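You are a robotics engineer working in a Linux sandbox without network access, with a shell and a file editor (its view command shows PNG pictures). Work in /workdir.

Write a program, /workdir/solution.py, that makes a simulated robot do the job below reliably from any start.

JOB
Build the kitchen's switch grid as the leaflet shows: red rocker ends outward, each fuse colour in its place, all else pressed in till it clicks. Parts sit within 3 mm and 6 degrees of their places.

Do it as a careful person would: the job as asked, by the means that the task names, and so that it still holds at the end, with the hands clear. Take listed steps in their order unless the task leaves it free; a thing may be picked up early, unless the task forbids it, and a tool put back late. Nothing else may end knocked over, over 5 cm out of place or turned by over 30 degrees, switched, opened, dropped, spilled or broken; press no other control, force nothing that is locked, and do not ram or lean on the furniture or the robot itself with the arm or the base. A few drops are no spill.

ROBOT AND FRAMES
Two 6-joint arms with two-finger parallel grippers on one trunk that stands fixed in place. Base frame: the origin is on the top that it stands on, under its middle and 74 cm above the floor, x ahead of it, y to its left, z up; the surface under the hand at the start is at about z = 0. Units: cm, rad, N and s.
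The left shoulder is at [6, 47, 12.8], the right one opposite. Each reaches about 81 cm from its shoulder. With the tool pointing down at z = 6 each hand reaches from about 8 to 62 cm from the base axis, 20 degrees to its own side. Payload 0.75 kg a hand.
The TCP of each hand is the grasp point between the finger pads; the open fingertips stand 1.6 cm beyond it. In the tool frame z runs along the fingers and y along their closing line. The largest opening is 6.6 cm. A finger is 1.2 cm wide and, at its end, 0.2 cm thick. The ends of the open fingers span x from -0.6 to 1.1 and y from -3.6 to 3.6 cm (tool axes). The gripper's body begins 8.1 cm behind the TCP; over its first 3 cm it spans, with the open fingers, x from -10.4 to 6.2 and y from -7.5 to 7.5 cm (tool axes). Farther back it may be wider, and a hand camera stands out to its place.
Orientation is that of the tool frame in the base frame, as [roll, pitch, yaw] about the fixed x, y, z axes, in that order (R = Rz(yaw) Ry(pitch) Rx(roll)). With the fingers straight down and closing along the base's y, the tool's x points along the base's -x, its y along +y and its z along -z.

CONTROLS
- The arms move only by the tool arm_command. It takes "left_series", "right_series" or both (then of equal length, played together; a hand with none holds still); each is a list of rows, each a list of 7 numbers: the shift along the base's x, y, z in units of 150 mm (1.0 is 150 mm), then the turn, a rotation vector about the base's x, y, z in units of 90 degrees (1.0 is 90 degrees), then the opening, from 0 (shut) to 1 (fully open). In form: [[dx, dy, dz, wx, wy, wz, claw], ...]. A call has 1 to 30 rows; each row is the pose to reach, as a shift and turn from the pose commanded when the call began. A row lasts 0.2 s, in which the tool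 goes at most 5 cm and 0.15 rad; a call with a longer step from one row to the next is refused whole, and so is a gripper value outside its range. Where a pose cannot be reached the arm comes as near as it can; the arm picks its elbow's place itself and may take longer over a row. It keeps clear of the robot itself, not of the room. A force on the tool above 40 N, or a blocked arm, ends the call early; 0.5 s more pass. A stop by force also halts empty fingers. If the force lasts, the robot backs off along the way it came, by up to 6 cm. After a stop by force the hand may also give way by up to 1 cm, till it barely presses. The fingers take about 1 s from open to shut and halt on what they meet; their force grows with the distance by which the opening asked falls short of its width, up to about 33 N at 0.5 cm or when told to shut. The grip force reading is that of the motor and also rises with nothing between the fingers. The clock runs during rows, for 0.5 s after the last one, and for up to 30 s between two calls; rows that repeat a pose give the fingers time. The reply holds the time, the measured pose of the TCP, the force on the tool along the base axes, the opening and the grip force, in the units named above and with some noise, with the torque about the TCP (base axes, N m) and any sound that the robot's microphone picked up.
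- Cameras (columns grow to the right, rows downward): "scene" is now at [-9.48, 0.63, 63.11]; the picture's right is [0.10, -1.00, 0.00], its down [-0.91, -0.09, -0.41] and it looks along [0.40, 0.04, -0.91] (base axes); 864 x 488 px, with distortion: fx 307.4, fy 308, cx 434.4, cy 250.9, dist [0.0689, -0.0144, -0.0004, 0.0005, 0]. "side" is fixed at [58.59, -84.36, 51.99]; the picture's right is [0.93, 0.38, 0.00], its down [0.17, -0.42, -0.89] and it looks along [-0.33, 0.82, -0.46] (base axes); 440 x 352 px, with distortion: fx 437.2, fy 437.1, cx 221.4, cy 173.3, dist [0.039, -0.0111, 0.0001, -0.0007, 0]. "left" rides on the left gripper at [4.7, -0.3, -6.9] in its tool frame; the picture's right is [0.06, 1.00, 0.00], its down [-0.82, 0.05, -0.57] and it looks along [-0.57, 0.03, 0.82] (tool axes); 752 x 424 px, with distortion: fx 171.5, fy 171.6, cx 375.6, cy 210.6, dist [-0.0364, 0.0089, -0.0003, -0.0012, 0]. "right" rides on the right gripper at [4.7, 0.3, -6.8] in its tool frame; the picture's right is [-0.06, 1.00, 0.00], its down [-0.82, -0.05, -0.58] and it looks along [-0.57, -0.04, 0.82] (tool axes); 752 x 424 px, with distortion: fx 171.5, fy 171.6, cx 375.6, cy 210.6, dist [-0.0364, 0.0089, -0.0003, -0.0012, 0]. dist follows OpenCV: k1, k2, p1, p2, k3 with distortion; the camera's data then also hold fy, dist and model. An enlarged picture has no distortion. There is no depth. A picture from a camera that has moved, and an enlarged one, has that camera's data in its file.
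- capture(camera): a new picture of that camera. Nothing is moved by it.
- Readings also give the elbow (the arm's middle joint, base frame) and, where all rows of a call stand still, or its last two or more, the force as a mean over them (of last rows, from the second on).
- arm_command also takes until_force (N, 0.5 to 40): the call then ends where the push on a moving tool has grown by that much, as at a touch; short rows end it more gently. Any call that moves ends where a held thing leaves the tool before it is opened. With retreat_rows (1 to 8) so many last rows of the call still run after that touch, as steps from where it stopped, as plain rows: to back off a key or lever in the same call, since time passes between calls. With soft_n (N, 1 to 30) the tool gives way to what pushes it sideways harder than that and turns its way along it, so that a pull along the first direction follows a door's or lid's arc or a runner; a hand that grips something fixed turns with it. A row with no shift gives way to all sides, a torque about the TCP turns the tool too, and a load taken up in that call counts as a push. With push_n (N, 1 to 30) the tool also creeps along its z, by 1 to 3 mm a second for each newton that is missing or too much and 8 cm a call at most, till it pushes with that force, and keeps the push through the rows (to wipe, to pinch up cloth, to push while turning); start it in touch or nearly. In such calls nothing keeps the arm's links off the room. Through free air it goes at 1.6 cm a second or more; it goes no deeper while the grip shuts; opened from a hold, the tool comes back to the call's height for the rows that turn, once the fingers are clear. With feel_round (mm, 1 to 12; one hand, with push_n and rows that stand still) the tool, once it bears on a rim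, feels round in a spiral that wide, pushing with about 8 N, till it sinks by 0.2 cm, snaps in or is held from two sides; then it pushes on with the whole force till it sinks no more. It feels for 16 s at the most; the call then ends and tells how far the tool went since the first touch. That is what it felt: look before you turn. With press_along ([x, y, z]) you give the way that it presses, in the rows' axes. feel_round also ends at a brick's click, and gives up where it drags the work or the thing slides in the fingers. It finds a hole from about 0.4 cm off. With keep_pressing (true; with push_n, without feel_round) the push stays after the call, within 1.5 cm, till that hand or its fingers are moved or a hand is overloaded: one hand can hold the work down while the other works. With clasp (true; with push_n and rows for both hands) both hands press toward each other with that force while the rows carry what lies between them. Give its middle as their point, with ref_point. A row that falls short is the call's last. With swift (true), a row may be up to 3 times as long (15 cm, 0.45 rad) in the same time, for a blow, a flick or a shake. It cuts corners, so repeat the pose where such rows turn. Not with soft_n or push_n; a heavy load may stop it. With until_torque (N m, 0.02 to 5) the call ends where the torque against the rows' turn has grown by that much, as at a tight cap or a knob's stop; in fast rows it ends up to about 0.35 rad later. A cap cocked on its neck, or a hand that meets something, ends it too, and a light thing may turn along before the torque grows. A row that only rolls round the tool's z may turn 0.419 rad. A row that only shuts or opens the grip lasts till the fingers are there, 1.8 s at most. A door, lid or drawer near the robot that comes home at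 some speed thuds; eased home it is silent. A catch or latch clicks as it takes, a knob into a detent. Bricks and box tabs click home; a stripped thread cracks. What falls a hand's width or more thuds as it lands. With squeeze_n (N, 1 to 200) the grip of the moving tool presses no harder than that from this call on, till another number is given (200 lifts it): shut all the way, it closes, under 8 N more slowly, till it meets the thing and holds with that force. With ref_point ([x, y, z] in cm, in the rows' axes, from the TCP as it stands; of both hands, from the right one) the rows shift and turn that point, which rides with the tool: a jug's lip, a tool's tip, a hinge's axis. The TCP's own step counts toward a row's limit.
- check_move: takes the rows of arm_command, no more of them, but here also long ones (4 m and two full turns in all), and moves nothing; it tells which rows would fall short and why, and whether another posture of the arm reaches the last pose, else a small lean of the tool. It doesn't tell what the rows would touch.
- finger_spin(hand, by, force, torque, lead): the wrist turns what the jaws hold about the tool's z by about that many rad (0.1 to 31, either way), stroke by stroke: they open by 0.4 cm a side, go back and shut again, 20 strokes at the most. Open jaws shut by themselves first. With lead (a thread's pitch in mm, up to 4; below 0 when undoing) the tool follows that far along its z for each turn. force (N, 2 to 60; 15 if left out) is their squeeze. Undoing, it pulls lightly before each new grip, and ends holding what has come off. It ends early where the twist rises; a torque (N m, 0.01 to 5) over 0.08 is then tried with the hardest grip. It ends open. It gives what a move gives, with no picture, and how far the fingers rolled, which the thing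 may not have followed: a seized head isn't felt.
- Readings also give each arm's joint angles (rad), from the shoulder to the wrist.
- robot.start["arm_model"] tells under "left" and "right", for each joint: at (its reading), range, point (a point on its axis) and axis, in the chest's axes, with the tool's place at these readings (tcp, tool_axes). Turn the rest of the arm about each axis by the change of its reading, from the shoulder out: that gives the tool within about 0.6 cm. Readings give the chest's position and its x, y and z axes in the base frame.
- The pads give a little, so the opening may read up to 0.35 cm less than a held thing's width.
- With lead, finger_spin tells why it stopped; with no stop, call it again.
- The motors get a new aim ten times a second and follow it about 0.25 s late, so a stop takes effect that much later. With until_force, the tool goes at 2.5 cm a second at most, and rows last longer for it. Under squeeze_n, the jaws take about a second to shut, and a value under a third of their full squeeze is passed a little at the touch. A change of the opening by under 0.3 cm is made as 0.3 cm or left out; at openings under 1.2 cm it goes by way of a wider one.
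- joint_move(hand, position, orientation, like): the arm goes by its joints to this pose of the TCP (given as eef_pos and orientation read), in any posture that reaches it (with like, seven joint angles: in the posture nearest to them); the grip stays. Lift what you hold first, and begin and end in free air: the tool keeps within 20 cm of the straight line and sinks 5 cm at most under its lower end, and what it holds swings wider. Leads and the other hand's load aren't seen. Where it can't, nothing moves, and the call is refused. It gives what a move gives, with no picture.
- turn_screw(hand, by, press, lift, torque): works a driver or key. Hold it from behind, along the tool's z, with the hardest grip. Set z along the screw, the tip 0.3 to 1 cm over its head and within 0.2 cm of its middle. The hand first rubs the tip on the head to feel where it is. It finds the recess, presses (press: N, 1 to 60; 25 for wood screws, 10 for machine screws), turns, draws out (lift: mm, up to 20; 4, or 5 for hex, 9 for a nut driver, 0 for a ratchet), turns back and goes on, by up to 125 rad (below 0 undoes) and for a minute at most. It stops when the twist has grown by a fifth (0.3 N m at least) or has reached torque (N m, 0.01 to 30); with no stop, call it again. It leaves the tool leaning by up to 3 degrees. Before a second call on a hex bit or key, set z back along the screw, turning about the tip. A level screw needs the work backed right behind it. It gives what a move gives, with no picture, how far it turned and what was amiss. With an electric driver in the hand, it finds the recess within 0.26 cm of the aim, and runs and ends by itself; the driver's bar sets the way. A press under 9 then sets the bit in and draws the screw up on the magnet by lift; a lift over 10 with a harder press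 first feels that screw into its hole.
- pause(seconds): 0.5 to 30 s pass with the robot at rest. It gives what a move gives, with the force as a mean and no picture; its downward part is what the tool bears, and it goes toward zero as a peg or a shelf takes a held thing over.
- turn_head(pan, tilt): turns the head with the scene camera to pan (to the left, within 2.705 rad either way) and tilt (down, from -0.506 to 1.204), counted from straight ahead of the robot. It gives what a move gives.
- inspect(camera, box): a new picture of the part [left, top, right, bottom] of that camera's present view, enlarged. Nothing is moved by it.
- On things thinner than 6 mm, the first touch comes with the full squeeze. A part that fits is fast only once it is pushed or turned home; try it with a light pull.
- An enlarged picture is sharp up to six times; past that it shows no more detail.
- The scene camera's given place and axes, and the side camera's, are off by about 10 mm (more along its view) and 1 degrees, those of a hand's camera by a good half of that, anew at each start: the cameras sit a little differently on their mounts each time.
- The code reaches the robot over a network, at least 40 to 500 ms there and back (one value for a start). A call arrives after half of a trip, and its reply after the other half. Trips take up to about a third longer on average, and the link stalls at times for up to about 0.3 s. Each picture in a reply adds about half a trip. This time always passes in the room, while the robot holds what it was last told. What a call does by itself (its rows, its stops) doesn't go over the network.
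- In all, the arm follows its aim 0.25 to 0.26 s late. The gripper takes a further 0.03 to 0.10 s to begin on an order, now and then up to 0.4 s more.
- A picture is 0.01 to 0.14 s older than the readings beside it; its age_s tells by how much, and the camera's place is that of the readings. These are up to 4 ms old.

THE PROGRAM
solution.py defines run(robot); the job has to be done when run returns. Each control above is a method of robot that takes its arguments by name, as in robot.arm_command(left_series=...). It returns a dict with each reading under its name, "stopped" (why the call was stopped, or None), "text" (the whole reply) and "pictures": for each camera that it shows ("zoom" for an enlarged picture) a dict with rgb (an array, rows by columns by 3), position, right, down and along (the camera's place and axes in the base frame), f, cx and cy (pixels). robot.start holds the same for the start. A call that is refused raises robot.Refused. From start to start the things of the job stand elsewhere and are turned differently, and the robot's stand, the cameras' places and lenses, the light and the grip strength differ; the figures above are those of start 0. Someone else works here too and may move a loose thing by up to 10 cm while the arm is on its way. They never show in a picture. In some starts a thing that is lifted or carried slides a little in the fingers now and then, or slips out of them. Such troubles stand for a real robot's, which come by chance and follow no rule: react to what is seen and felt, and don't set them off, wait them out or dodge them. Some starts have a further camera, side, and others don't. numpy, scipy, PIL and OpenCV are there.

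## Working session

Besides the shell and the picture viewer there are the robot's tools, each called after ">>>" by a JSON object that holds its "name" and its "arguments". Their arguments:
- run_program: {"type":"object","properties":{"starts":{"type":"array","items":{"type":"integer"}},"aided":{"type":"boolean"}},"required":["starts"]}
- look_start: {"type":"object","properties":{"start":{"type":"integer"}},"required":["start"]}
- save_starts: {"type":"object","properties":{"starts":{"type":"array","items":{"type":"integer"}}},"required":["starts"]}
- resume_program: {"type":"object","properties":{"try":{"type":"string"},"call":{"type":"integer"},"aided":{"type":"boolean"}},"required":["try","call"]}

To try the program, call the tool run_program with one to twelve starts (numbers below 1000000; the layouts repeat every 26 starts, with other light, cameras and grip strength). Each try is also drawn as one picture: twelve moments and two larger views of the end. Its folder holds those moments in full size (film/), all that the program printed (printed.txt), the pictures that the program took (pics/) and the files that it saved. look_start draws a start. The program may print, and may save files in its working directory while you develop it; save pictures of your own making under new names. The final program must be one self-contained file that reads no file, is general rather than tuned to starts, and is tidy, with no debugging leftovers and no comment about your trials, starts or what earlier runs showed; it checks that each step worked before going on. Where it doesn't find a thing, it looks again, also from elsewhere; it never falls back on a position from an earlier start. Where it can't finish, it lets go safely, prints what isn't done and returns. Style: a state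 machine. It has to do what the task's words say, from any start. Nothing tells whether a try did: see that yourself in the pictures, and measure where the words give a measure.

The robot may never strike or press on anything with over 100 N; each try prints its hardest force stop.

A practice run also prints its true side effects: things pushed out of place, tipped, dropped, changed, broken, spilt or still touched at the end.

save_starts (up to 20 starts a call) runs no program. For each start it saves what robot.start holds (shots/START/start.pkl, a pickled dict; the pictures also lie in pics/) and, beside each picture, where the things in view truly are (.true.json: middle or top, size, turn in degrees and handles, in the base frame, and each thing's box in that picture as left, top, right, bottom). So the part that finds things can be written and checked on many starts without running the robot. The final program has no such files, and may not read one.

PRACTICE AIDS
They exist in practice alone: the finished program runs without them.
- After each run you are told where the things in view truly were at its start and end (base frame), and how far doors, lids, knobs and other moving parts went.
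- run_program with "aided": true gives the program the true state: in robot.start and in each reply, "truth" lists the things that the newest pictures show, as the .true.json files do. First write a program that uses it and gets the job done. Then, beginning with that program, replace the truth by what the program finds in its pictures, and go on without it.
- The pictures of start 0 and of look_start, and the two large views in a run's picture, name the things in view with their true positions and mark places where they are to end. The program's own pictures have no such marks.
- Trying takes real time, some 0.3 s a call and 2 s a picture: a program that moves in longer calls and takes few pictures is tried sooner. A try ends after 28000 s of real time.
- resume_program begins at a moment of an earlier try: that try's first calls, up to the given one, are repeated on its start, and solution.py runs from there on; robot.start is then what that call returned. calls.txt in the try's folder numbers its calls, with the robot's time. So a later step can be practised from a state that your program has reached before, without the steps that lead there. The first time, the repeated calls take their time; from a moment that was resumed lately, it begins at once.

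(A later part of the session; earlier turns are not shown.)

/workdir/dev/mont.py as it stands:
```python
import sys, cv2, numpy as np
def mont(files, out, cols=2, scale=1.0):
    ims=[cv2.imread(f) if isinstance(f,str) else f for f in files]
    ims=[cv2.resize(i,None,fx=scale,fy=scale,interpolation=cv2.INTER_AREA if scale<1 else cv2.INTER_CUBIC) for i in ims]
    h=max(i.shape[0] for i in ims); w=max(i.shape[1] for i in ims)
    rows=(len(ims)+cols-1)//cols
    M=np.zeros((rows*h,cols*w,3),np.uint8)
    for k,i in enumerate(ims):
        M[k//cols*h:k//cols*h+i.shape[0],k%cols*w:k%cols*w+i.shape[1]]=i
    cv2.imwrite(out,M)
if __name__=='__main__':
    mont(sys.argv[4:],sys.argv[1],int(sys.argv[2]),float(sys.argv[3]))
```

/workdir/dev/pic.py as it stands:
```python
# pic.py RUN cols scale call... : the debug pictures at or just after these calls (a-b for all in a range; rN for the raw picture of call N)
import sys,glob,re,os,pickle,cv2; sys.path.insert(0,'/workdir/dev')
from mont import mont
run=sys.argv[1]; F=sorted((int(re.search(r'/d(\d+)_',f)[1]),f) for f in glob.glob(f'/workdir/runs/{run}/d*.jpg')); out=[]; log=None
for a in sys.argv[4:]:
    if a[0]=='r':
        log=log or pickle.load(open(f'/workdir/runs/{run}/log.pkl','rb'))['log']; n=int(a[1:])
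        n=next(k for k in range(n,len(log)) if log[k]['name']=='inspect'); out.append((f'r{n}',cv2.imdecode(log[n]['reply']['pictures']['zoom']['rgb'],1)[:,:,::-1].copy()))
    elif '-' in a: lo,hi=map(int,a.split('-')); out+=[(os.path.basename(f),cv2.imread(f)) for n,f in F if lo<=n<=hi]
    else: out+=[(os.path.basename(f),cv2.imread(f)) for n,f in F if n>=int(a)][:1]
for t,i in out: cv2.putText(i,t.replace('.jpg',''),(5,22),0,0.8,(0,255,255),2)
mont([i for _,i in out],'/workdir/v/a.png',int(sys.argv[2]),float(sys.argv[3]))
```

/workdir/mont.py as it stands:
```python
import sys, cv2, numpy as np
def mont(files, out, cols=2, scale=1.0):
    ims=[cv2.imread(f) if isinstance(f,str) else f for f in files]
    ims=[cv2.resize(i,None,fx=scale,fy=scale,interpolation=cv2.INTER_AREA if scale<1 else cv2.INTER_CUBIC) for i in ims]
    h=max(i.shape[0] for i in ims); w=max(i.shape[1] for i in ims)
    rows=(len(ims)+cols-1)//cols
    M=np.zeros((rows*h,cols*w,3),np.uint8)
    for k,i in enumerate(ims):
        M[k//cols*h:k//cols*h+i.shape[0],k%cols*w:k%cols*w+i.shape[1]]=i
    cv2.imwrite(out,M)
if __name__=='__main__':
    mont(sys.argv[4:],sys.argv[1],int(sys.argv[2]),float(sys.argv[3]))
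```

```bash
cd /workdir; python dev/tr.py 019_start78 45 88 | cut -c1-200; python dev/pic.py 019_start78 4 0.62 47 52 54 65 69 77 82 88
```

```text
45 choose/approach l n7 [17.76, 19.71, 4.56] slant 21 F[0, 0, 2] w3.74 g0  
46  inspect
47 grasp l n4 [18.83, 19.61, 4.42] slant 12 F[-1, 1, -3] w3.74 g0  
48  l n1 [18.91, 19.89, 2.78] slant 11 F[1, -1, 2] w3.74 g0  
49  l n2 [18.99, 19.98, 2.66] slant 12 F[0, -2, 6] w2.56 g32    | grommet [18.9, 20.5, 1.3] y-88 t90
50 line_up l n7 [26.89, -4.4, 10.09] slant 14 F[-1, -1, 0] w2.56 g33    | grommet [27.0, -4.3, 8.5] y105 t99
51  inspect  | grommet [27.0, -4.3, 8.4] y105 t99
52  l n2 [27.0, -4.53, 4.96] slant 14 F[0, -1, 2] w2.56 g33    | grommet [27.1, -4.4, 3.3] y103 t99
53  inspect  | grommet [27.1, -4.4, 3.2] y103 t99
54 insert l n1 [27.18, -4.54, 4.56] slant 14 F[-3, 7, 8] w2.56 g33    | grommet [27.2, -4.4, 2.9] y103 t99
55  l n1 [27.19, -4.56, 4.56] slant 14 F[-2, 4, 16] w2.56 g33    | grommet [27.3, -4.4, 2.9] y102 t99
56  l n1 [27.07, -4.36, 4.69] slant 13 F[-2, 2, -3] w2.56 g33    | grommet [27.1, -4.2, 3.1] y99 t98
57  l n3 [27.2, -4.56, 4.58] slant 14 F[-1, 0, 9] w2.56 g33    | grommet [27.3, -4.4, 2.9] y100 t99
58  l n1 [27.19, -4.57, 4.58] slant 14 F[-2, 5, 13] w2.56 g33    | grommet [27.3, -4.4, 2.9] y103 t99
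59  l n1 [27.07, -4.42, 4.66] slant 13 F[0, 2, -2] w2.56 g33    | grommet [27.1, -4.3, 3.0] y101 t98
60  l n3 [27.09, -4.64, 4.67] slant 14 F[1, 3, 7] w2.56 g33    | grommet [27.2, -4.5, 3.0] y101 t99
61  l n1 [27.27, -4.69, 4.58] slant 14 F[0, 2, 14] w2.56 g33    | grommet [27.3, -4.6, 2.9] y101 t99
62  l n1 [27.05, -4.48, 4.81] slant 13 F[0, 2, -3] w2.56 g33    | grommet [27.1, -4.3, 3.2] y99 t98
63 line_up l n3 [27.08, -4.49, 9.91] slant 13 F[-1, 1, -3] w2.56 g33    | grommet [27.1, -4.4, 8.3] y100 t98
64  inspect
65 replan/line_up l n10 [26.25, -3.96, 10.31] slant 5 F[-3, 9, -2] w2.56 g33    | grommet [26.8, -4.2, 8.8] y170 t79
66  inspect
67  l n2 [26.46, -4.06, 5.15] slant 4 F[0, -2, 1] w2.56 g33    | grommet [27.0, -4.3, 3.6] y171 t80
68  inspect
69 insert l n2 [26.44, -4.13, 4.34] slant 5 F[1, 2, 9] w2.56 g33    | grommet [27.0, -4.3, 2.8] y170 t80
70 push_home l n1 [26.43, -4.13, 4.33] slant 5 F[-2, 5, 12] w2.56 g33  
71  l n2 [26.42, -4.14, 4.33] slant 4 F[-1, 5, 19] w2.56 g33    | grommet [27.0, -4.3, 2.8] y172 t80
72  l n2 [26.41, -4.14, 4.32] slant 5 F[0, -6, 32] w2.56 g33    | grommet [27.0, -4.3, 2.8] y170 t79
73  l n1 [26.4, -4.14, 4.32] slant 5 F[-3, 6, 31] w2.56 g34  
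74  l n1 [26.39, -4.15, 4.31] slant 5 F[-4, 10, 34] w2.56 g32  
75  l n5 [26.31, -3.98, 7.0] slant 4 F[0, 1, -2] w4.16 g0    | grommet [26.9, -4.4, 2.7] y168 t71
76 check_seat inspect
77 press l n12 [27.14, -4.82, 8.05] slant 0 F[3, -8, 1] w0.00 g23  
78  l n1 [27.03, -4.66, 6.07] slant 0 F[4, -9, 4] w0.00 g24    | grommet [26.9, -4.4, 2.7] y169 t71
79  l n4 [26.98, -4.66, 6.05] slant 1 F[-2, 5, 20] w0.00 g23    | grommet [26.9, -4.4, 2.7] y171 t70
80  l n3 [27.02, -4.53, 8.83] slant 1 F[1, 0, -2] w4.00 g0    | grommet [26.9, -4.4, 2.7] y165 t69
81 check_seat inspect
82 press l n2 [27.16, -4.7, 8.46] slant 1 F[-3, 9, 0] w0.00 g26  
83  l n1 [27.1, -4.74, 6.33] slant 1 F[0, -2, 2] w0.00 g26  
84  l n1 [27.11, -4.7, 6.11] slant 0 F[-2, 4, 1] w0.00 g26  
85  l n4 [27.13, -4.85, 6.08] slant 1 F[1, -1, 24] w0.00 g26    | grommet [26.9, -4.4, 2.7] y168 t70
86  l n3 [27.11, -4.65, 8.58] slant 1 F[0, 1, -2] w4.00 g0    | grommet [26.9, -4.4, 2.7] y166 t70
87 check_seat inspect
88 choose/approach l n14 [39.1, 28.31, 6.73] slant 1 F[2, 0, 2] w3.40 g0  
```

View /workdir/v/a.png

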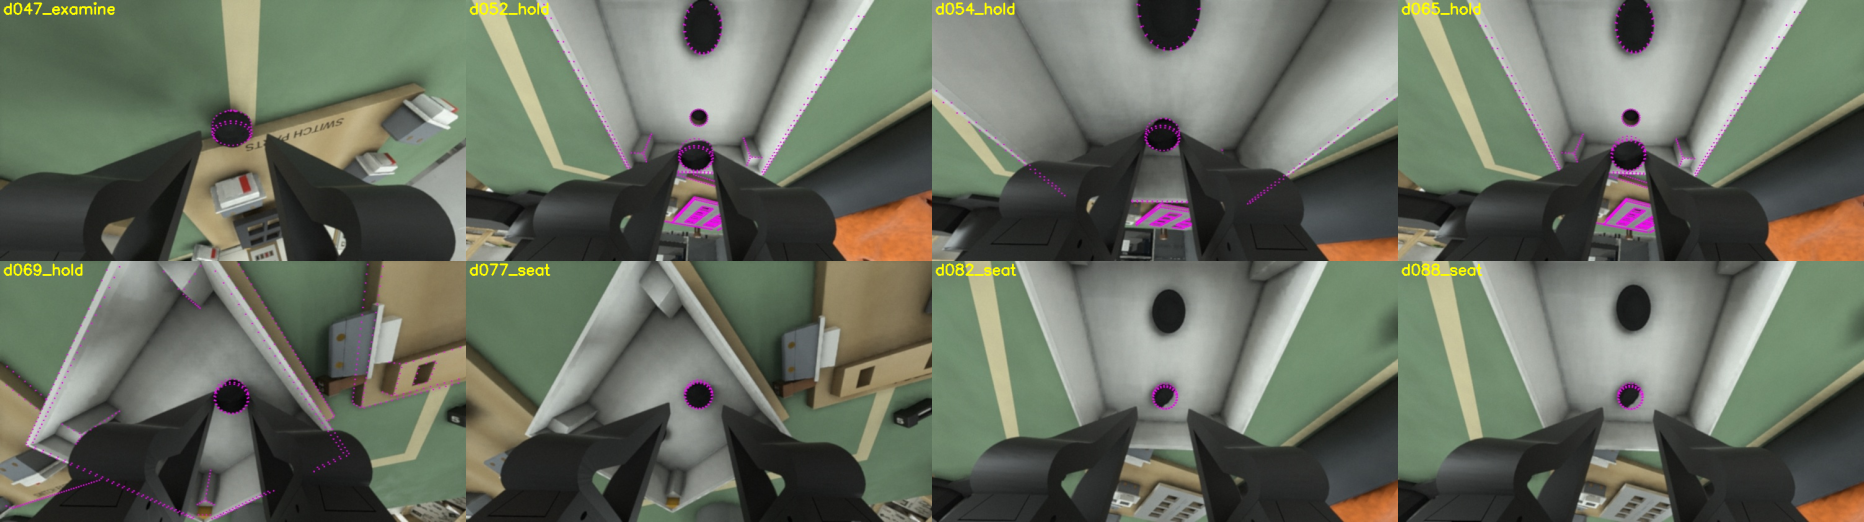

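```bash
cd /workdir && wc -l src/*.py && ls dev
```

```text
   191 src/a_geometry.py
   153 src/b_things.py
   207 src/c_vision.py
   261 src/d_search.py
    67 src/e_chain.py
   258 src/f_arm.py
   422 src/g_world.py
   324 src/h_plan.py
   521 src/i_job.py
  2404 total
__pycache__
an1.py
an2.py
an3.py
an4.py
an5.py
an6.py
b0.py
b1.py
b2.py
bench
bench_old
bl.py
build.py
c1.py
cache
cal.pkl
chaos.py
dump.py
e1.py
e2.py
e3.py
e4.py
ed.py
exp1.py
f0.py
f1.py
f2.py
f3.py
fitlib.py
fr.pkl
full.py
g1.py
g2.py
g3.py
gr1.py
h1.py
h2.py
h3.py
h4.py
h5.py
h6.py
h7.py
head.txt
k1.py
k2.py
kin0.py
lib.py
lib0.py
m1.py
m2.py
m3.py
m4.py
m5.py
mock.py
mock.sh
mont.py
mv1.py
mv2.py
mv3.py
mv4.py
mv5.pkl
mv5.py
mv_011_start0.pkl
mv_011_start1.pkl
mv_011_start11.pkl
mv_011_start9.pkl
p1.py
p2.py
p3.py
p3.sh
p4.py
pic.py
q1.py
q2.py
q3.py
r1.py
r2.py
s1.py
s10.py
s11.py
s2.py
s3.py
s4.py
s5.py
s6.py
s7.py
s8.py
s8.sh
s9.py
sc.py
src011
src014
src016
src017
src018
src019
st1.py
st2.py
sum.py
t1.py
t2.py
t3.py
tr.py
v1.py
v2.py
w1.py
w2.py
x_reach.py
```

```bash
cd /workdir && cat src/i_job.py
```

```text
# ---------------------------------------------------------------- the job

HOUSING_PLAY = np.diag([0.3, 0.3, 0.02, 0.002, 0.002, 0.02]) ** 2
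IN_FINGERS = np.array([0.2, 0.07, 0.2, 0.02, 0.04, 0.02])     # how far a part may sit from where it was gripped
SLIDES = [*(pose(way * axis) for axis in (EX, EZ) for way in (-0.35, 0.35)), *(turn(EY, angle) for angle in (-0.35, -0.15, 0.15, 0.35))]
AROUND = np.array([0, 0.7, -0.7, 1.5, -1.5, 2.3, -2.3, 3.1])
DITHERS = 0.12 * np.array([[0 * way, way, -way] for way in (0 * EX, EX, EY)])


class Job:
    """A state machine: each state is a method that does one step, checks it and returns the next state."""

    def __init__(self, robot):
        self.robot = robot
        self.arms = [Arm(robot, hand) for hand in ('left', 'right')]
        self.world = World(robot, self.arms)
        self.plan = self.lost_at = self.gripped = None
        self.after_trouble, self.visits = self.begin, collections.Counter()

    def step(self, state):
        """Runs a state and returns the next one, or None where too many have passed without a part going home."""
        self.visits[state.__name__] += 1
        if self.visits[state.__name__] > 30 or self.visits[self.after_trouble.__name__] > 16:
            return None
        try:
            return state()
        except Exception as trouble:
            print(f'{state.__name__}: {trouble}')
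            dev_trouble(trouble)  # dev
            return self.after_trouble

    # ------------------------------------------------------------ helpers

    @property
    def arm(self):
        return self.plan.arm

    def tip_for(self, height=0.0):
        """The pose of the tips that has the held part this high over its goal."""
        return raised(self.plan.goal, height) @ inv(self.arm.held.T)

    def place_of_foot(self):
        """How far the held part's foot is from where it is to end."""
        foot = (0, 0, self.arm.held.shape.low[2])
        return apply(self.arm.tip @ self.arm.held.T, foot) - apply(self.plan.goal, foot)

    def travel(self, arm, goal, opening=None):
        for other in self.arms:
            if other is not arm:
                self.park(other)
        way = way_to(arm, self.world.relief(), goal)
        if opening is not None:
            arm.claw = min(opening / arm.FULL_OPENING, 1.0)
        try:
            arm.move(*way, pace=arm.FAST)
        except Trouble:
            self.world.fumbles.append(goal)
            raise

    def park(self, arm):
        rest = pointing_down(24, 45 * arm.side, 24)
        if gap(arm.tip, rest)[0] > 4:
            arm.move(*(way_to(arm, self.world.relief(), rest) if self.world.stands else [rest]), pace=arm.FAST)

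    def look(self, arm, point, zoom=1.8):
        view = arm.look(apply(inv(arm.tip), point), zoom)
        self.world.orient(arm, view, self.world.landmarks())
        return view

    def look_at(self, arm, part):
        return self.look(arm, part.middle, 1.3 if part.kind in World.LARGE else 1.8)

    def still_holds(self):
        """Tells whether the part is between the fingers, and notes where it fell if not."""
        arm, held = self.arm, self.arm.held
        if arm.width < 0.6:
            arm.held, self.lost_at = None, arm.tip[:3, 3]
            if held.kind in World.LARGE:
                T = arm.tip @ held.T
                self.world.add(Thing(held.kind, level(*T[:2, 3], 2.5, heading(T))))
        return arm.held is not None

    def check_hold(self, view):
        """Measures how the part sits in the fingers, and tells whether that is as planned."""
        arm, held, grip = self.arm, self.arm.held, self.plan.grip
        if not self.still_holds():
            raise Trouble(f'the {held.kind} has slipped out')
        view.riders, others = arm.in_view()[:1], [*self.world.landmarks(), *self.world.loose]
        axes = np.kron(np.eye(2), arm.tip[:3, :3])
        give = axes @ np.diag(IN_FINGERS ** -2) @ axes.T

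        def fitted(T):
            return Fit([view], [(held.shape, arm.tip @ T)], arm.tip @ T, others, (9, 6, 3, 2), give, 500)

        fit = fitted(self.gripped)
        first = fit.support  # dev
        if fit.support < 0.45 or gap(fit.T, arm.tip @ self.gripped)[1] > 0.04:
            slid = max((fitted(slide @ self.gripped) for slide in SLIDES), key=lambda f: f.support * f.count)
            if slid.support * slid.count > (1.25 * fit.support + 0.03) * fit.count:
                fit = fitted(inv(arm.tip) @ slid.T)
                self.gripped = inv(arm.tip) @ fit.T
        print('    hold sup %.2f (%.2f) n %d' % (fit.support, first, fit.count), (offset(inv(arm.tip) @ fit.T, held.T) * (10, 10, 10, 57, 57, 57)).round(1))  # dev
        dev_picture(view, [(held.shape, fit.T), *self.world.landmarks()], (), 'hold')  # dev
        seen = fit.support > (0.1 if held.kind in FUSES else 0.19)
        if seen:
            arm.held = Thing(held.kind, inv(arm.tip) @ fit.T, held.sure)
        if seen and len(kin_of(held.kind)) > 1 and not held.sure:
            sighting = Sighting([view], held.kind, fit.T, others, 0.2, 4 * give)
            known = identified([view], self.world.possible(held.kind), sighting, others, Thing(held.kind, fit.T))
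            if known.kind != held.kind or gap(known.T, fit.T)[1] > 1:
                self.gripped = inv(arm.tip) @ known.T
                arm.held = Thing(known.kind, self.gripped)
            arm.held.sure = known.sure
        distance, angle = gap(inv(arm.held.T), grip.T)
        if seen and arm.held.kind == held.kind and distance < 0.55 and angle < 0.2:
            return True
        self.plan.grip = grip.changed(inv(arm.held.T), seen and inv(arm.held.T)[2, 2] < -0.75)
        return False

    def sight_seat(self, view):
        """Corrects the goal by the housing as this view shows it, and tells whether it does."""
        world, plan = self.world, self.plan
        if plan.seat.kind == 'plate' and self.arm.held:
            view.white = SHADED
        elif plan.seat.kind in World.LARGE:
            world.orient(self.arm, view, [thing for thing in world.large.values() if not world.on_housing(thing)])
        motion = world.orient(self.arm, view, [world.housing, *world.seated()], HOUSING_PLAY)
        if motion is not None:
            T = motion @ world.housing.T
            print('    housing', (offset(T, world.housing.T) * (10, 10, 10, 57, 57, 57)).round(1))  # dev
            plan.goal, world.housing.T = plan.seat.nearest(T, plan.goal), level(*T[:2, 3], 0, heading(T))
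        return motion is not None

    def seat_view(self, height):
        """A view of the point this high over the goal, wide enough to show the housing too."""
        point, kind = apply(inv(self.arm.tip), raised(self.plan.goal, height)[:3, 3]), self.plan.seat.kind
        return self.arm.look(point, 1.3 if kind in ('grommet', *World.LARGE) else 1.8)

    def peck(self, shift):
        """Lowers the part lightly onto its seat, and tells whether it enters."""
        arm, seat = self.arm, self.plan.seat
        for deeper in (0.5, 0.95):
            arm.move(shifted(self.tip_for(seat.depth - deeper), shift), force=-2.0 * EZ, pace=arm.SLOW)
            *aside, height = self.place_of_foot()
            print('    peck', deeper, (self.place_of_foot() * 10 - (0, 0, 10 * seat.depth)).round(1), arm.force)  # dev
            if height < max(seat.depth - 0.5, seat.depth / 2):
                return True
            if arm.force[2] > 6 and np.hypot(*aside) > 0.12:
                break
        return False

    def push(self, goal, most):
        """Pushes straight down at a pose of the tips, harder and harder, till something clicks or goes amiss."""
        arm, force, more = self.arm, 0.0, 7.0
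        with contextlib.suppress(Trouble):
            while not arm.clicked and more > 1.5 and force < most:
                force += more
                arm.move(goal, force=-force * EZ, pace=arm.SLOW)
                print('    push %d' % force, (offset(arm.tip, goal) * (10, 10, 10, 57, 57, 57)).round(1), arm.force, arm.width)  # dev
                *aside, height = offset(arm.tip, goal)[:3]
                if np.hypot(*aside) > 0.45 or not -0.5 < height < self.plan.seat.play + (0.3 if force > 10 else 0.7):
                    break
                more = min(7.0, (most - np.linalg.norm(arm.force)) / 1.4)

    def let_go(self, T, sure=True):
        """Leaves the part at this pose: opens the fingers as wide as there is room for, and draws them out."""
        arm, held = self.arm, self.arm.held
        relief = self.world.relief()
        if held.kind in World.LARGE:
            relief = Relief([(held.shape, arm.tip @ held.T)], relief.heights)
        openings = [round(min(arm.width + room, 6.6), 1) for room in (2.4, 1.6, 1.1, 0.7)]
        free = [opening for opening in openings if headroom(relief, arm.tip, finger_points(opening), 0.125) > -0.05]
        arm.held, self.plan.part, self.visits['press'] = None, Thing(held.kind, T, sure), 0
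        self.world.add(self.plan.part)
        arm.move(arm.tip, arm.tip, (free + openings[-1:])[0], raised(backed(arm.tip, 1.0), 2.2), touching=True)

    def lower(self):
        """Brings the held part down to its goal on the table, and leaves it there."""
        plan, arm = self.plan, self.arm
        arm.move(self.tip_for(0.6))
        arm.move(self.tip_for(), force=-1.5 * EZ, pace=arm.SLOW)
        print('    down', (offset(arm.tip, self.tip_for()) * (10, 10, 10, 57, 57, 57)).round(1), arm.force)  # dev
        self.let_go(pose((*(arm.tip @ arm.held.T)[:2, 3], plan.goal[2, 3]), plan.goal[:3, :3]), arm.held.sure)

    def fill_seat(self):
        self.world.remove(self.plan.part)
        self.world.fill(self.plan.seat)
        self.visits.clear()
        return self.choose

    # ------------------------------------------------------------ states: getting ready

    def begin(self):
        """Clears the view and maps the table; each new try is made with the head turned otherwise."""
        for arm in self.arms:
            self.park(arm)
        self.robot.turn_head(pan=0.08 * (self.visits['begin'] // 2) * (-1) ** self.visits['begin'], tilt=1.0)
        self.world.map_table()
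        self.world.map_surroundings()
        self.world.survey()
        self.after_trouble = self.calibrate
        return self.calibrate

    def calibrate(self):
        """Measures, from a few poses over the table, where each hand's camera and fingers truly are."""
        for arm in self.arms[::-1]:
            views, shift = [], 2.0 * (self.visits['calibrate'] - 1)
            for x, y, yaw, slant in ((26, 27, -0.3, 0), (24, 20, -1.8, 0.35), (24, 22, 0.7, -0.45), (21, 14, -0.6, 0)):
                self.travel(arm, pointing_down(x, (y + shift) * arm.side, 15, yaw * arm.side, slant), arm.FULL_OPENING)
                views.append(arm.look((0, 0, 4), 1.5))
            arm.find_fingers(views)
            oriented = 0
            for view in views:
                arm.calibration.travelled(1.5)
                oriented += self.world.orient(arm, view, self.world.landmarks()) is not None
            if oriented < 2:
                raise Trouble(f'the {arm.hand} camera does not show the boards')
        self.after_trouble = self.recover
        return self.choose

    # ------------------------------------------------------------ states: fetching a part

    def choose(self):
        """Picks the part to go on with, first one that lies on the housing, and plans its way."""
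        world = self.world
        if not world.open_seats():
            return None
        parts = world.candidates()
        if not parts:
            return self.search
        for group, daring in itertools.product((list(filter(world.on_housing, world.loose)), parts), (0.0, 0.5, 1.0)):
            self.plan = None
            for part in group:
                if world.on_housing(part) and part.looks < 2:
                    self.plan = Plan(0, None, part, None, part.T)
                    return self.look_closer
                if not self.plan or self.plan.cost > EASY:
                    self.plan = cheapest([self.plan, Planner(world, self.arms, part, daring).best()])
            if self.plan:
                return self.approach
        part = parts[self.visits['look_closer'] % len(parts)]
        self.plan, part.failures = Plan(0, None, part, None, part.T), max(part.failures, 1)
        return self.look_closer

    def look_closer(self):
        """Looks at a part from above, and from further sides till the views leave no doubt of it."""
        world, arm, part, grip, views = self.world, self.arm, self.plan.part, self.plan.grip, []
        yaw = heading(part.T @ grip.T @ pose(R=DOWN)) if grip else 0.4 * self.visits['look_closer']
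        part.looks = 0
        while len(views) <= world.doubts(part) or not world.examine(views, part):
            if len(views) == 3 or (part.failures > 3 and part in world.loose):
                self.lost_at = part.middle
                world.misses.append(part.middle)
                world.loose = [other for other in world.loose if other is not part]
                raise Trouble(f'the {part.kind} is not where it was')
            arm, tip = easiest([arm] if arm else self.arms, world.relief(), part.middle, (5, 7.5, 10), yaw + AROUND, 6.6, views)
            if not arm:
                part.looks = 2
                break
            self.travel(arm, tip, 6.6)
            views.append(self.look_at(arm, part))
        seat = world.seat_of(part)
        if not (seat and arm and self.visits['press'] < 2):
            return self.rethink(part, None)
        self.plan, arm.clicked = Plan(0, arm, part, None, seat.nearest(world.housing.T, part.T), seat), False
        return self.fill_seat() if seat.kind in FUSES else self.press

    def rethink(self, part, hovering):
        """Plans anew for a part that has been looked at, and returns the state to go on with."""
        if part not in self.world.candidates() and not self.world.on_housing(part):
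            return self.choose
        self.plan = next(filter(None, (Planner(self.world, self.arms, part, daring).best(hovering) for daring in (0.0, 0.5, 1.0))), None)
        return self.approach if self.plan else self.choose

    def approach(self):
        """Hovers over the part, takes a close look at it and adapts the plan to that."""
        plan, arm, part = self.plan, self.arm, self.plan.part
        dev_plan(plan)  # dev
        if part.looks < (2 if self.world.doubts(part) else sights(part.T @ plan.grip.T, HOVER)[2] < STEEP):
            return self.look_closer
        self.travel(arm, backed(part.T @ plan.grip.T, HOVER), plan.grip.opening)
        kind, before = part.kind, part.T
        if not self.world.examine([self.look_at(arm, part)], part) and part.looks < 2:
            part.failures += 1
            return self.look_closer
        distance, angle = gap(part.T, before)
        if part.kind == kind and distance < 0.35 and angle < 0.1:
            return self.grasp
        if self.rethink(part, arm) == self.choose:
            return self.choose
        goal = part.T @ self.plan.grip.T
        if not hovers_at(self.arm, goal):
            if self.visits['approach'] < 4 * (self.visits['grasp'] + 1):
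                return self.approach
            self.travel(self.arm, backed(goal, HOVER), self.plan.grip.opening)
        dev_plan(self.plan)  # dev
        return self.grasp

    def grasp(self):
        """Takes the part, and checks by the opening that it is held as meant."""
        plan, arm, part, grip = self.plan, self.arm, self.plan.part, self.plan.grip
        goal, width = part.T @ grip.T, None
        self.world.fumbles.append(goal)
        part.looks, part.failures = 0, part.failures + 1
        arm.move(grip.opening, backed(goal, HOVER - 0.8))
        arm.move(backed(goal, OVERSHOOT))
        print('    landed', (offset(inv(goal) @ arm.tip, np.eye(4)) * (10, 10, 10, 57, 57, 57)).round(1), arm.force)  # dev
        for _ in range(2):
            aside, across, deeper = apply(inv(goal), arm.tip[:3, 3])
            if deeper > -0.5 and max(abs(aside) / 0.25, abs(across) / 0.35, -deeper / 0.18, deeper / 0.25) > 1:
                arm.correct(backed(goal, OVERSHOOT * (deeper > 0)))
                print('    again ', (offset(inv(goal) @ arm.tip, np.eye(4)) * (10, 10, 10, 57, 57, 57)).round(1), arm.force)  # dev
        if apply(inv(goal), arm.tip[:3, 3])[2] > -0.4:
            arm.move(0.0, hold=1)
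            width = arm.width
            print('    width %.2f of %.2f' % (arm.width, grip.width), (offset(inv(goal) @ arm.tip, np.eye(4)) * (10, 10, 10, 57, 57, 57)).round(1))  # dev
        if width is None or not (0.7 if grip.rough else grip.width - 0.4) < width < grip.width + 0.3:
            part.sure = False
            arm.move(grip.opening, backed(arm.tip, HOVER), touching=True)
            return self.choose
        self.world.fumbles.pop()
        self.world.remove(part)
        self.gripped = shifted(inv(grip.T), offset(inv(arm.tip) @ part.T, inv(grip.T))[:3] * (1, 0, 1))
        arm.held = Thing(part.kind, self.gripped, part.sure)
        self.visits['replan'] = self.visits['line_up'] = self.visits['insert'] = 0
        return self.line_up if plan.seat else self.set_down

    def replan(self):
        """Finds a new way for the part that is in the hand; if there is none, it goes back where it was."""
        arm, grip, part = self.arm, self.plan.grip, Thing(self.arm.held.kind, self.plan.part.T)
        plans = (Planner(self.world, self.arms, part, daring).onward(arm, grip) for daring in (0.0, 0.5, 1.0))
        self.plan = next(filter(None, plans), Plan(0, arm, part, grip, part.T))
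        dev_plan(self.plan)  # dev
        return self.line_up if self.plan.seat else self.set_down

    def set_down(self):
        """Puts the part on the table, to take it again in a better way."""
        self.travel(self.arm, self.tip_for(2.5))
        if not self.check_hold(self.look(self.arm, self.arm.tip[:3, 3], 1.6)) and self.visits['replan'] < 2:
            return self.replan
        self.lower()
        return self.choose

    # ------------------------------------------------------------ states: putting a part in

    def line_up(self):
        """Brings the part to just over its seat, stage by stage and by sight."""
        plan, arm, seat = self.plan, self.arm, self.plan.seat
        if self.visits['line_up'] > 6:
            plan.grip = plan.grip.changed(inv(arm.held.T), False)
            return self.replan
        large, stages = seat.kind in World.LARGE, list(seat.stages)
        if large:
            self.travel(arm, beside(arm, self.world.relief(), self.tip_for(stages[0])))
            if not self.sight_seat(arm.look((0, 0, 0), 1.0)):
                raise Trouble('the housing is not where it was')
            arm.move(self.tip_for(stages[0]))
        else:
            self.travel(arm, self.tip_for(stages[0]))
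        for looks in range(len(stages) + 3):
            view = self.seat_view(seat.depth)
            if not self.sight_seat(view) and not large and (looks == 0 or seat.kind != 'grommet'):
                raise Trouble('the housing is not where it was')
            if not self.check_hold(view):
                return self.replan
            print('    over', (offset(arm.tip @ arm.held.T, raised(plan.goal, stages[0])) * (10, 10, 10, 57, 57, 57)).round(1))  # dev
            in_line = np.hypot(*self.place_of_foot()[:2]) < 0.3 and gap(arm.tip, self.tip_for())[1] < (0.02 if large else 0.04)
            if in_line and len(stages) == 1:
                break
            if len(stages) > 1 and (in_line or not large or looks > 1):
                stages.pop(0)
            arm.move(self.tip_for(stages[0]))
        return self.lay_plate if seat.kind == 'plate' else self.insert

    def insert(self):
        """Lowers the part into its seat; where it lands on the rim, it is lifted and aimed again."""
        arm, seat, bias = self.arm, self.plan.seat, np.zeros(3)
        arm.clicked = False
        dithers = DITHERS[(self.visits['insert'] - 1) % len(DITHERS)]
        for dither, coming in zip(dithers, np.roll(dithers, -1, 0)):
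            if self.peck(bias + dither):
                return self.push_home
            bias -= 0.5 * (self.place_of_foot() - dither) * (1, 1, 0)
            arm.move(shifted(self.tip_for(seat.stages[-1]), bias + coming))
        if self.visits['insert'] > 2:
            arm.feel_round(4, 8)
            print('    felt', (self.place_of_foot() * 10 - (0, 0, 10 * seat.depth)).round(1), arm.force)  # dev
            if self.place_of_foot()[2] < max(seat.depth - 0.5, seat.depth / 2):
                return self.push_home
            arm.move(raised(arm.tip, 1.0), touching=True)
        return self.line_up

    def push_home(self):
        """Pushes the part in with the fingers that hold it; only the fuse carriers go in without a click."""
        arm, seat = self.arm, self.plan.seat
        self.push(self.tip_for(), 7 if seat.kind in FUSES else 37)
        height = self.place_of_foot()[2]
        if not -0.45 < height < seat.play and not (arm.clicked and height < 1.0):
            arm.move(raised(arm.tip, max(seat.depth + 0.6 - height, 0.5)), touching=True)
            return self.line_up
        self.let_go(self.plan.goal)
        return self.fill_seat() if arm.clicked else self.check_seat

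    def lay_plate(self):
        """The fingers reach through the plate's windows, so it is only started on the bezels and then let fall."""
        arm, seat, bias = self.arm, self.plan.seat, np.zeros(3)
        arm.clicked = False
        for _ in range(6):
            arm.move(shifted(self.tip_for(seat.depth - 0.45), bias), force=-2.0 * EZ, pace=arm.SLOW)
            print('    peck', (offset(arm.tip @ arm.held.T, raised(self.plan.goal, seat.depth)) * (10, 10, 10, 57, 57, 57)).round(1), arm.force)  # dev
            miss = self.place_of_foot() * (1, 1, 0)
            if np.linalg.norm(miss) < 0.09:
                break
            bias -= 0.5 * miss
            arm.move(shifted(self.tip_for(seat.stages[-1]), bias))
        if np.linalg.norm(miss) >= 0.09 or self.visits['lay_plate'] % 2 == 0:
            arm.feel_round(3, 8)
            print('    felt', (offset(arm.tip @ arm.held.T, raised(self.plan.goal, seat.depth)) * (10, 10, 10, 57, 57, 57)).round(1), arm.force)  # dev
        self.let_go(raised(self.plan.goal, 0.2))
        return self.check_seat

    def check_seat(self):
        """Looks whether a part that has not clicked is in its seat, and if so how it is to go on."""
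        plan, seat, world = self.plan, self.plan.seat, self.world
        view = self.seat_view(0)
        self.sight_seat(view)
        others, spread = [thing for thing in world.landmarks() if thing is not plan.part], (0.2, 0.2, 0.3, 0.04, 0.04, 0.04)
        part = finest(Sighting([view], seat.kind, raised(plan.goal, height), others, 0.3, spread) for height in (0.1, 0.5, 0.9))
        print('    seat sup %.2f q%.2f' % (part.fit.support, part.quality), (offset(part.T, plan.goal) * (10, 10, 10, 57, 57, 57)).round(1))  # dev
        dev_picture(view, [part], others, 'seat')  # dev
        seen = part.cover.share(FUSES[seat.kind]) > 0.35 if seat.kind in FUSES else part.fit.support > 0.2
        if not seen:
            self.lost_at = plan.goal[:3, 3]
            raise Trouble(f'the {seat.kind} is not to be seen in its seat')
        plan.part.T = part.T
        if not seat.takes(world.housing.T, part.T):
            return self.choose
        if seat.kind in FUSES or (self.visits['press'] >= 2 and part.T[2, 3] < plan.goal[2, 3] + 0.25):
            return self.fill_seat()
        return self.press if self.visits['press'] < 2 else self.choose

    def press(self):
        """Presses the part home with the shut fingers, the second time as hard as the arm allows."""
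        plan, arm, kind = self.plan, self.arm, self.plan.seat.kind
        point = {'switch': (0, -1.45, BEZEL_TOP), 'holder': (0, 1.08, BEZEL_TOP)}.get(kind, (0, 0, SHAPES[kind].high[2]))
        yaws = heading(plan.goal) + np.pi * (np.round((heading(arm.tip @ pose(R=DOWN)) - heading(plan.goal)) / np.pi) + np.arange(2))
        _, goal = easiest([arm], self.world.relief(plan.part), apply(plan.goal, point) + 2.6 * EZ, (0,), yaws, 0.0)
        goal = pose(apply(plan.goal, point), (arm.tip if goal is None else goal)[:3, :3])
        goal = raised(goal, 0.5 * abs(goal[2, 0]))
        self.travel(arm, raised(goal, 3.2), 0.0)
        arm.settle(raised(goal, 1.3), 0.2)
        self.push(goal, 37 if self.visits['press'] < 2 else 48)
        arm.move(raised(arm.tip, 3.0), 4.0, touching=True)
        return self.fill_seat() if arm.clicked else self.check_seat

    # ------------------------------------------------------------ states: after trouble, and at the end

    def recover(self):
        """Takes the hands out of the way and looks at everything again."""
        for arm in self.arms:
            if arm.tip[2, 3] < 12:
                arm.move(*([] if arm.held else [min(arm.width + 0.8, 6.6)]), raised(arm.tip, 3.5), touching=True)
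            if arm.held:
                arm.move(0.0, hold=1)
                self.still_holds()
            self.park(arm)
        hidden = not self.world.follow(self.world.housing)
        for thing in self.world.parts_of(('frame', 'plate')) + [self.world.housing] * hidden:
            if not self.world.follow(thing):
                print(f'the {thing.kind} is not to be seen')
        if any(arm.held for arm in self.arms):
            return self.replan
        self.world.survey()
        return self.choose if self.world.complete() else self.search

    def search(self):
        """Looks for parts that are missing: on the housing, where one was lost, and then with the hands' cameras all over the table."""
        world, housing, relief = self.world, self.world.housing.T[:2, 3], self.world.relief()
        kinds, views = kin_of(world.open_seats()[0].kind), []
        places = [housing, housing + (12, 0), *((x, y) for y in (18, -18, 36, -36, 0) for x in (40, 18))]
        if self.lost_at is not None:
            places.insert(0, self.lost_at[:2])
            world.adopt(world.parts_in(world.scene_view(world.housing.middle, 1350), kinds, housing, (12, 12), True))
        for place in places:
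            if world.complete():
                break
            point = np.r_[place, min(relief.at(np.array(place), 2.0), RIM)]
            arm, tip = easiest(self.arms, relief, point, (12, 9), self.visits['search'] - 1 + AROUND, 6.6, views[-1:])
            if arm:
                self.travel(arm, tip, 6.6)
                views.append(self.look(arm, point, 1.7))
                world.adopt(world.parts_in(views[-1], kinds, place, (12, 12), True))
        self.lost_at = None
        if world.candidates():
            return self.choose
        world.misses, world.loose = [], []
        raise Trouble(f'no {world.open_seats()[0].kind} is to be found')

    def finish(self):
        """Puts back what is still in a hand, takes the hands away and tells what is not done."""
        for arm in self.arms:
                if arm.held:
                    self.plan.goal = self.plan.part.T
                    self.travel(arm, self.tip_for(2.5))
                    self.lower()
                self.park(arm)
        missing = [seat.kind for seat in self.world.seats(False)]
        print('not in place: ' + ', '.join(missing) if missing else 'the switch grid is built')


def run(robot):
    cv2.setNumThreads(1)
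    job = Job(robot)
    state = job.begin
    while state:
        state = job.step(state)
    job.finish()
```

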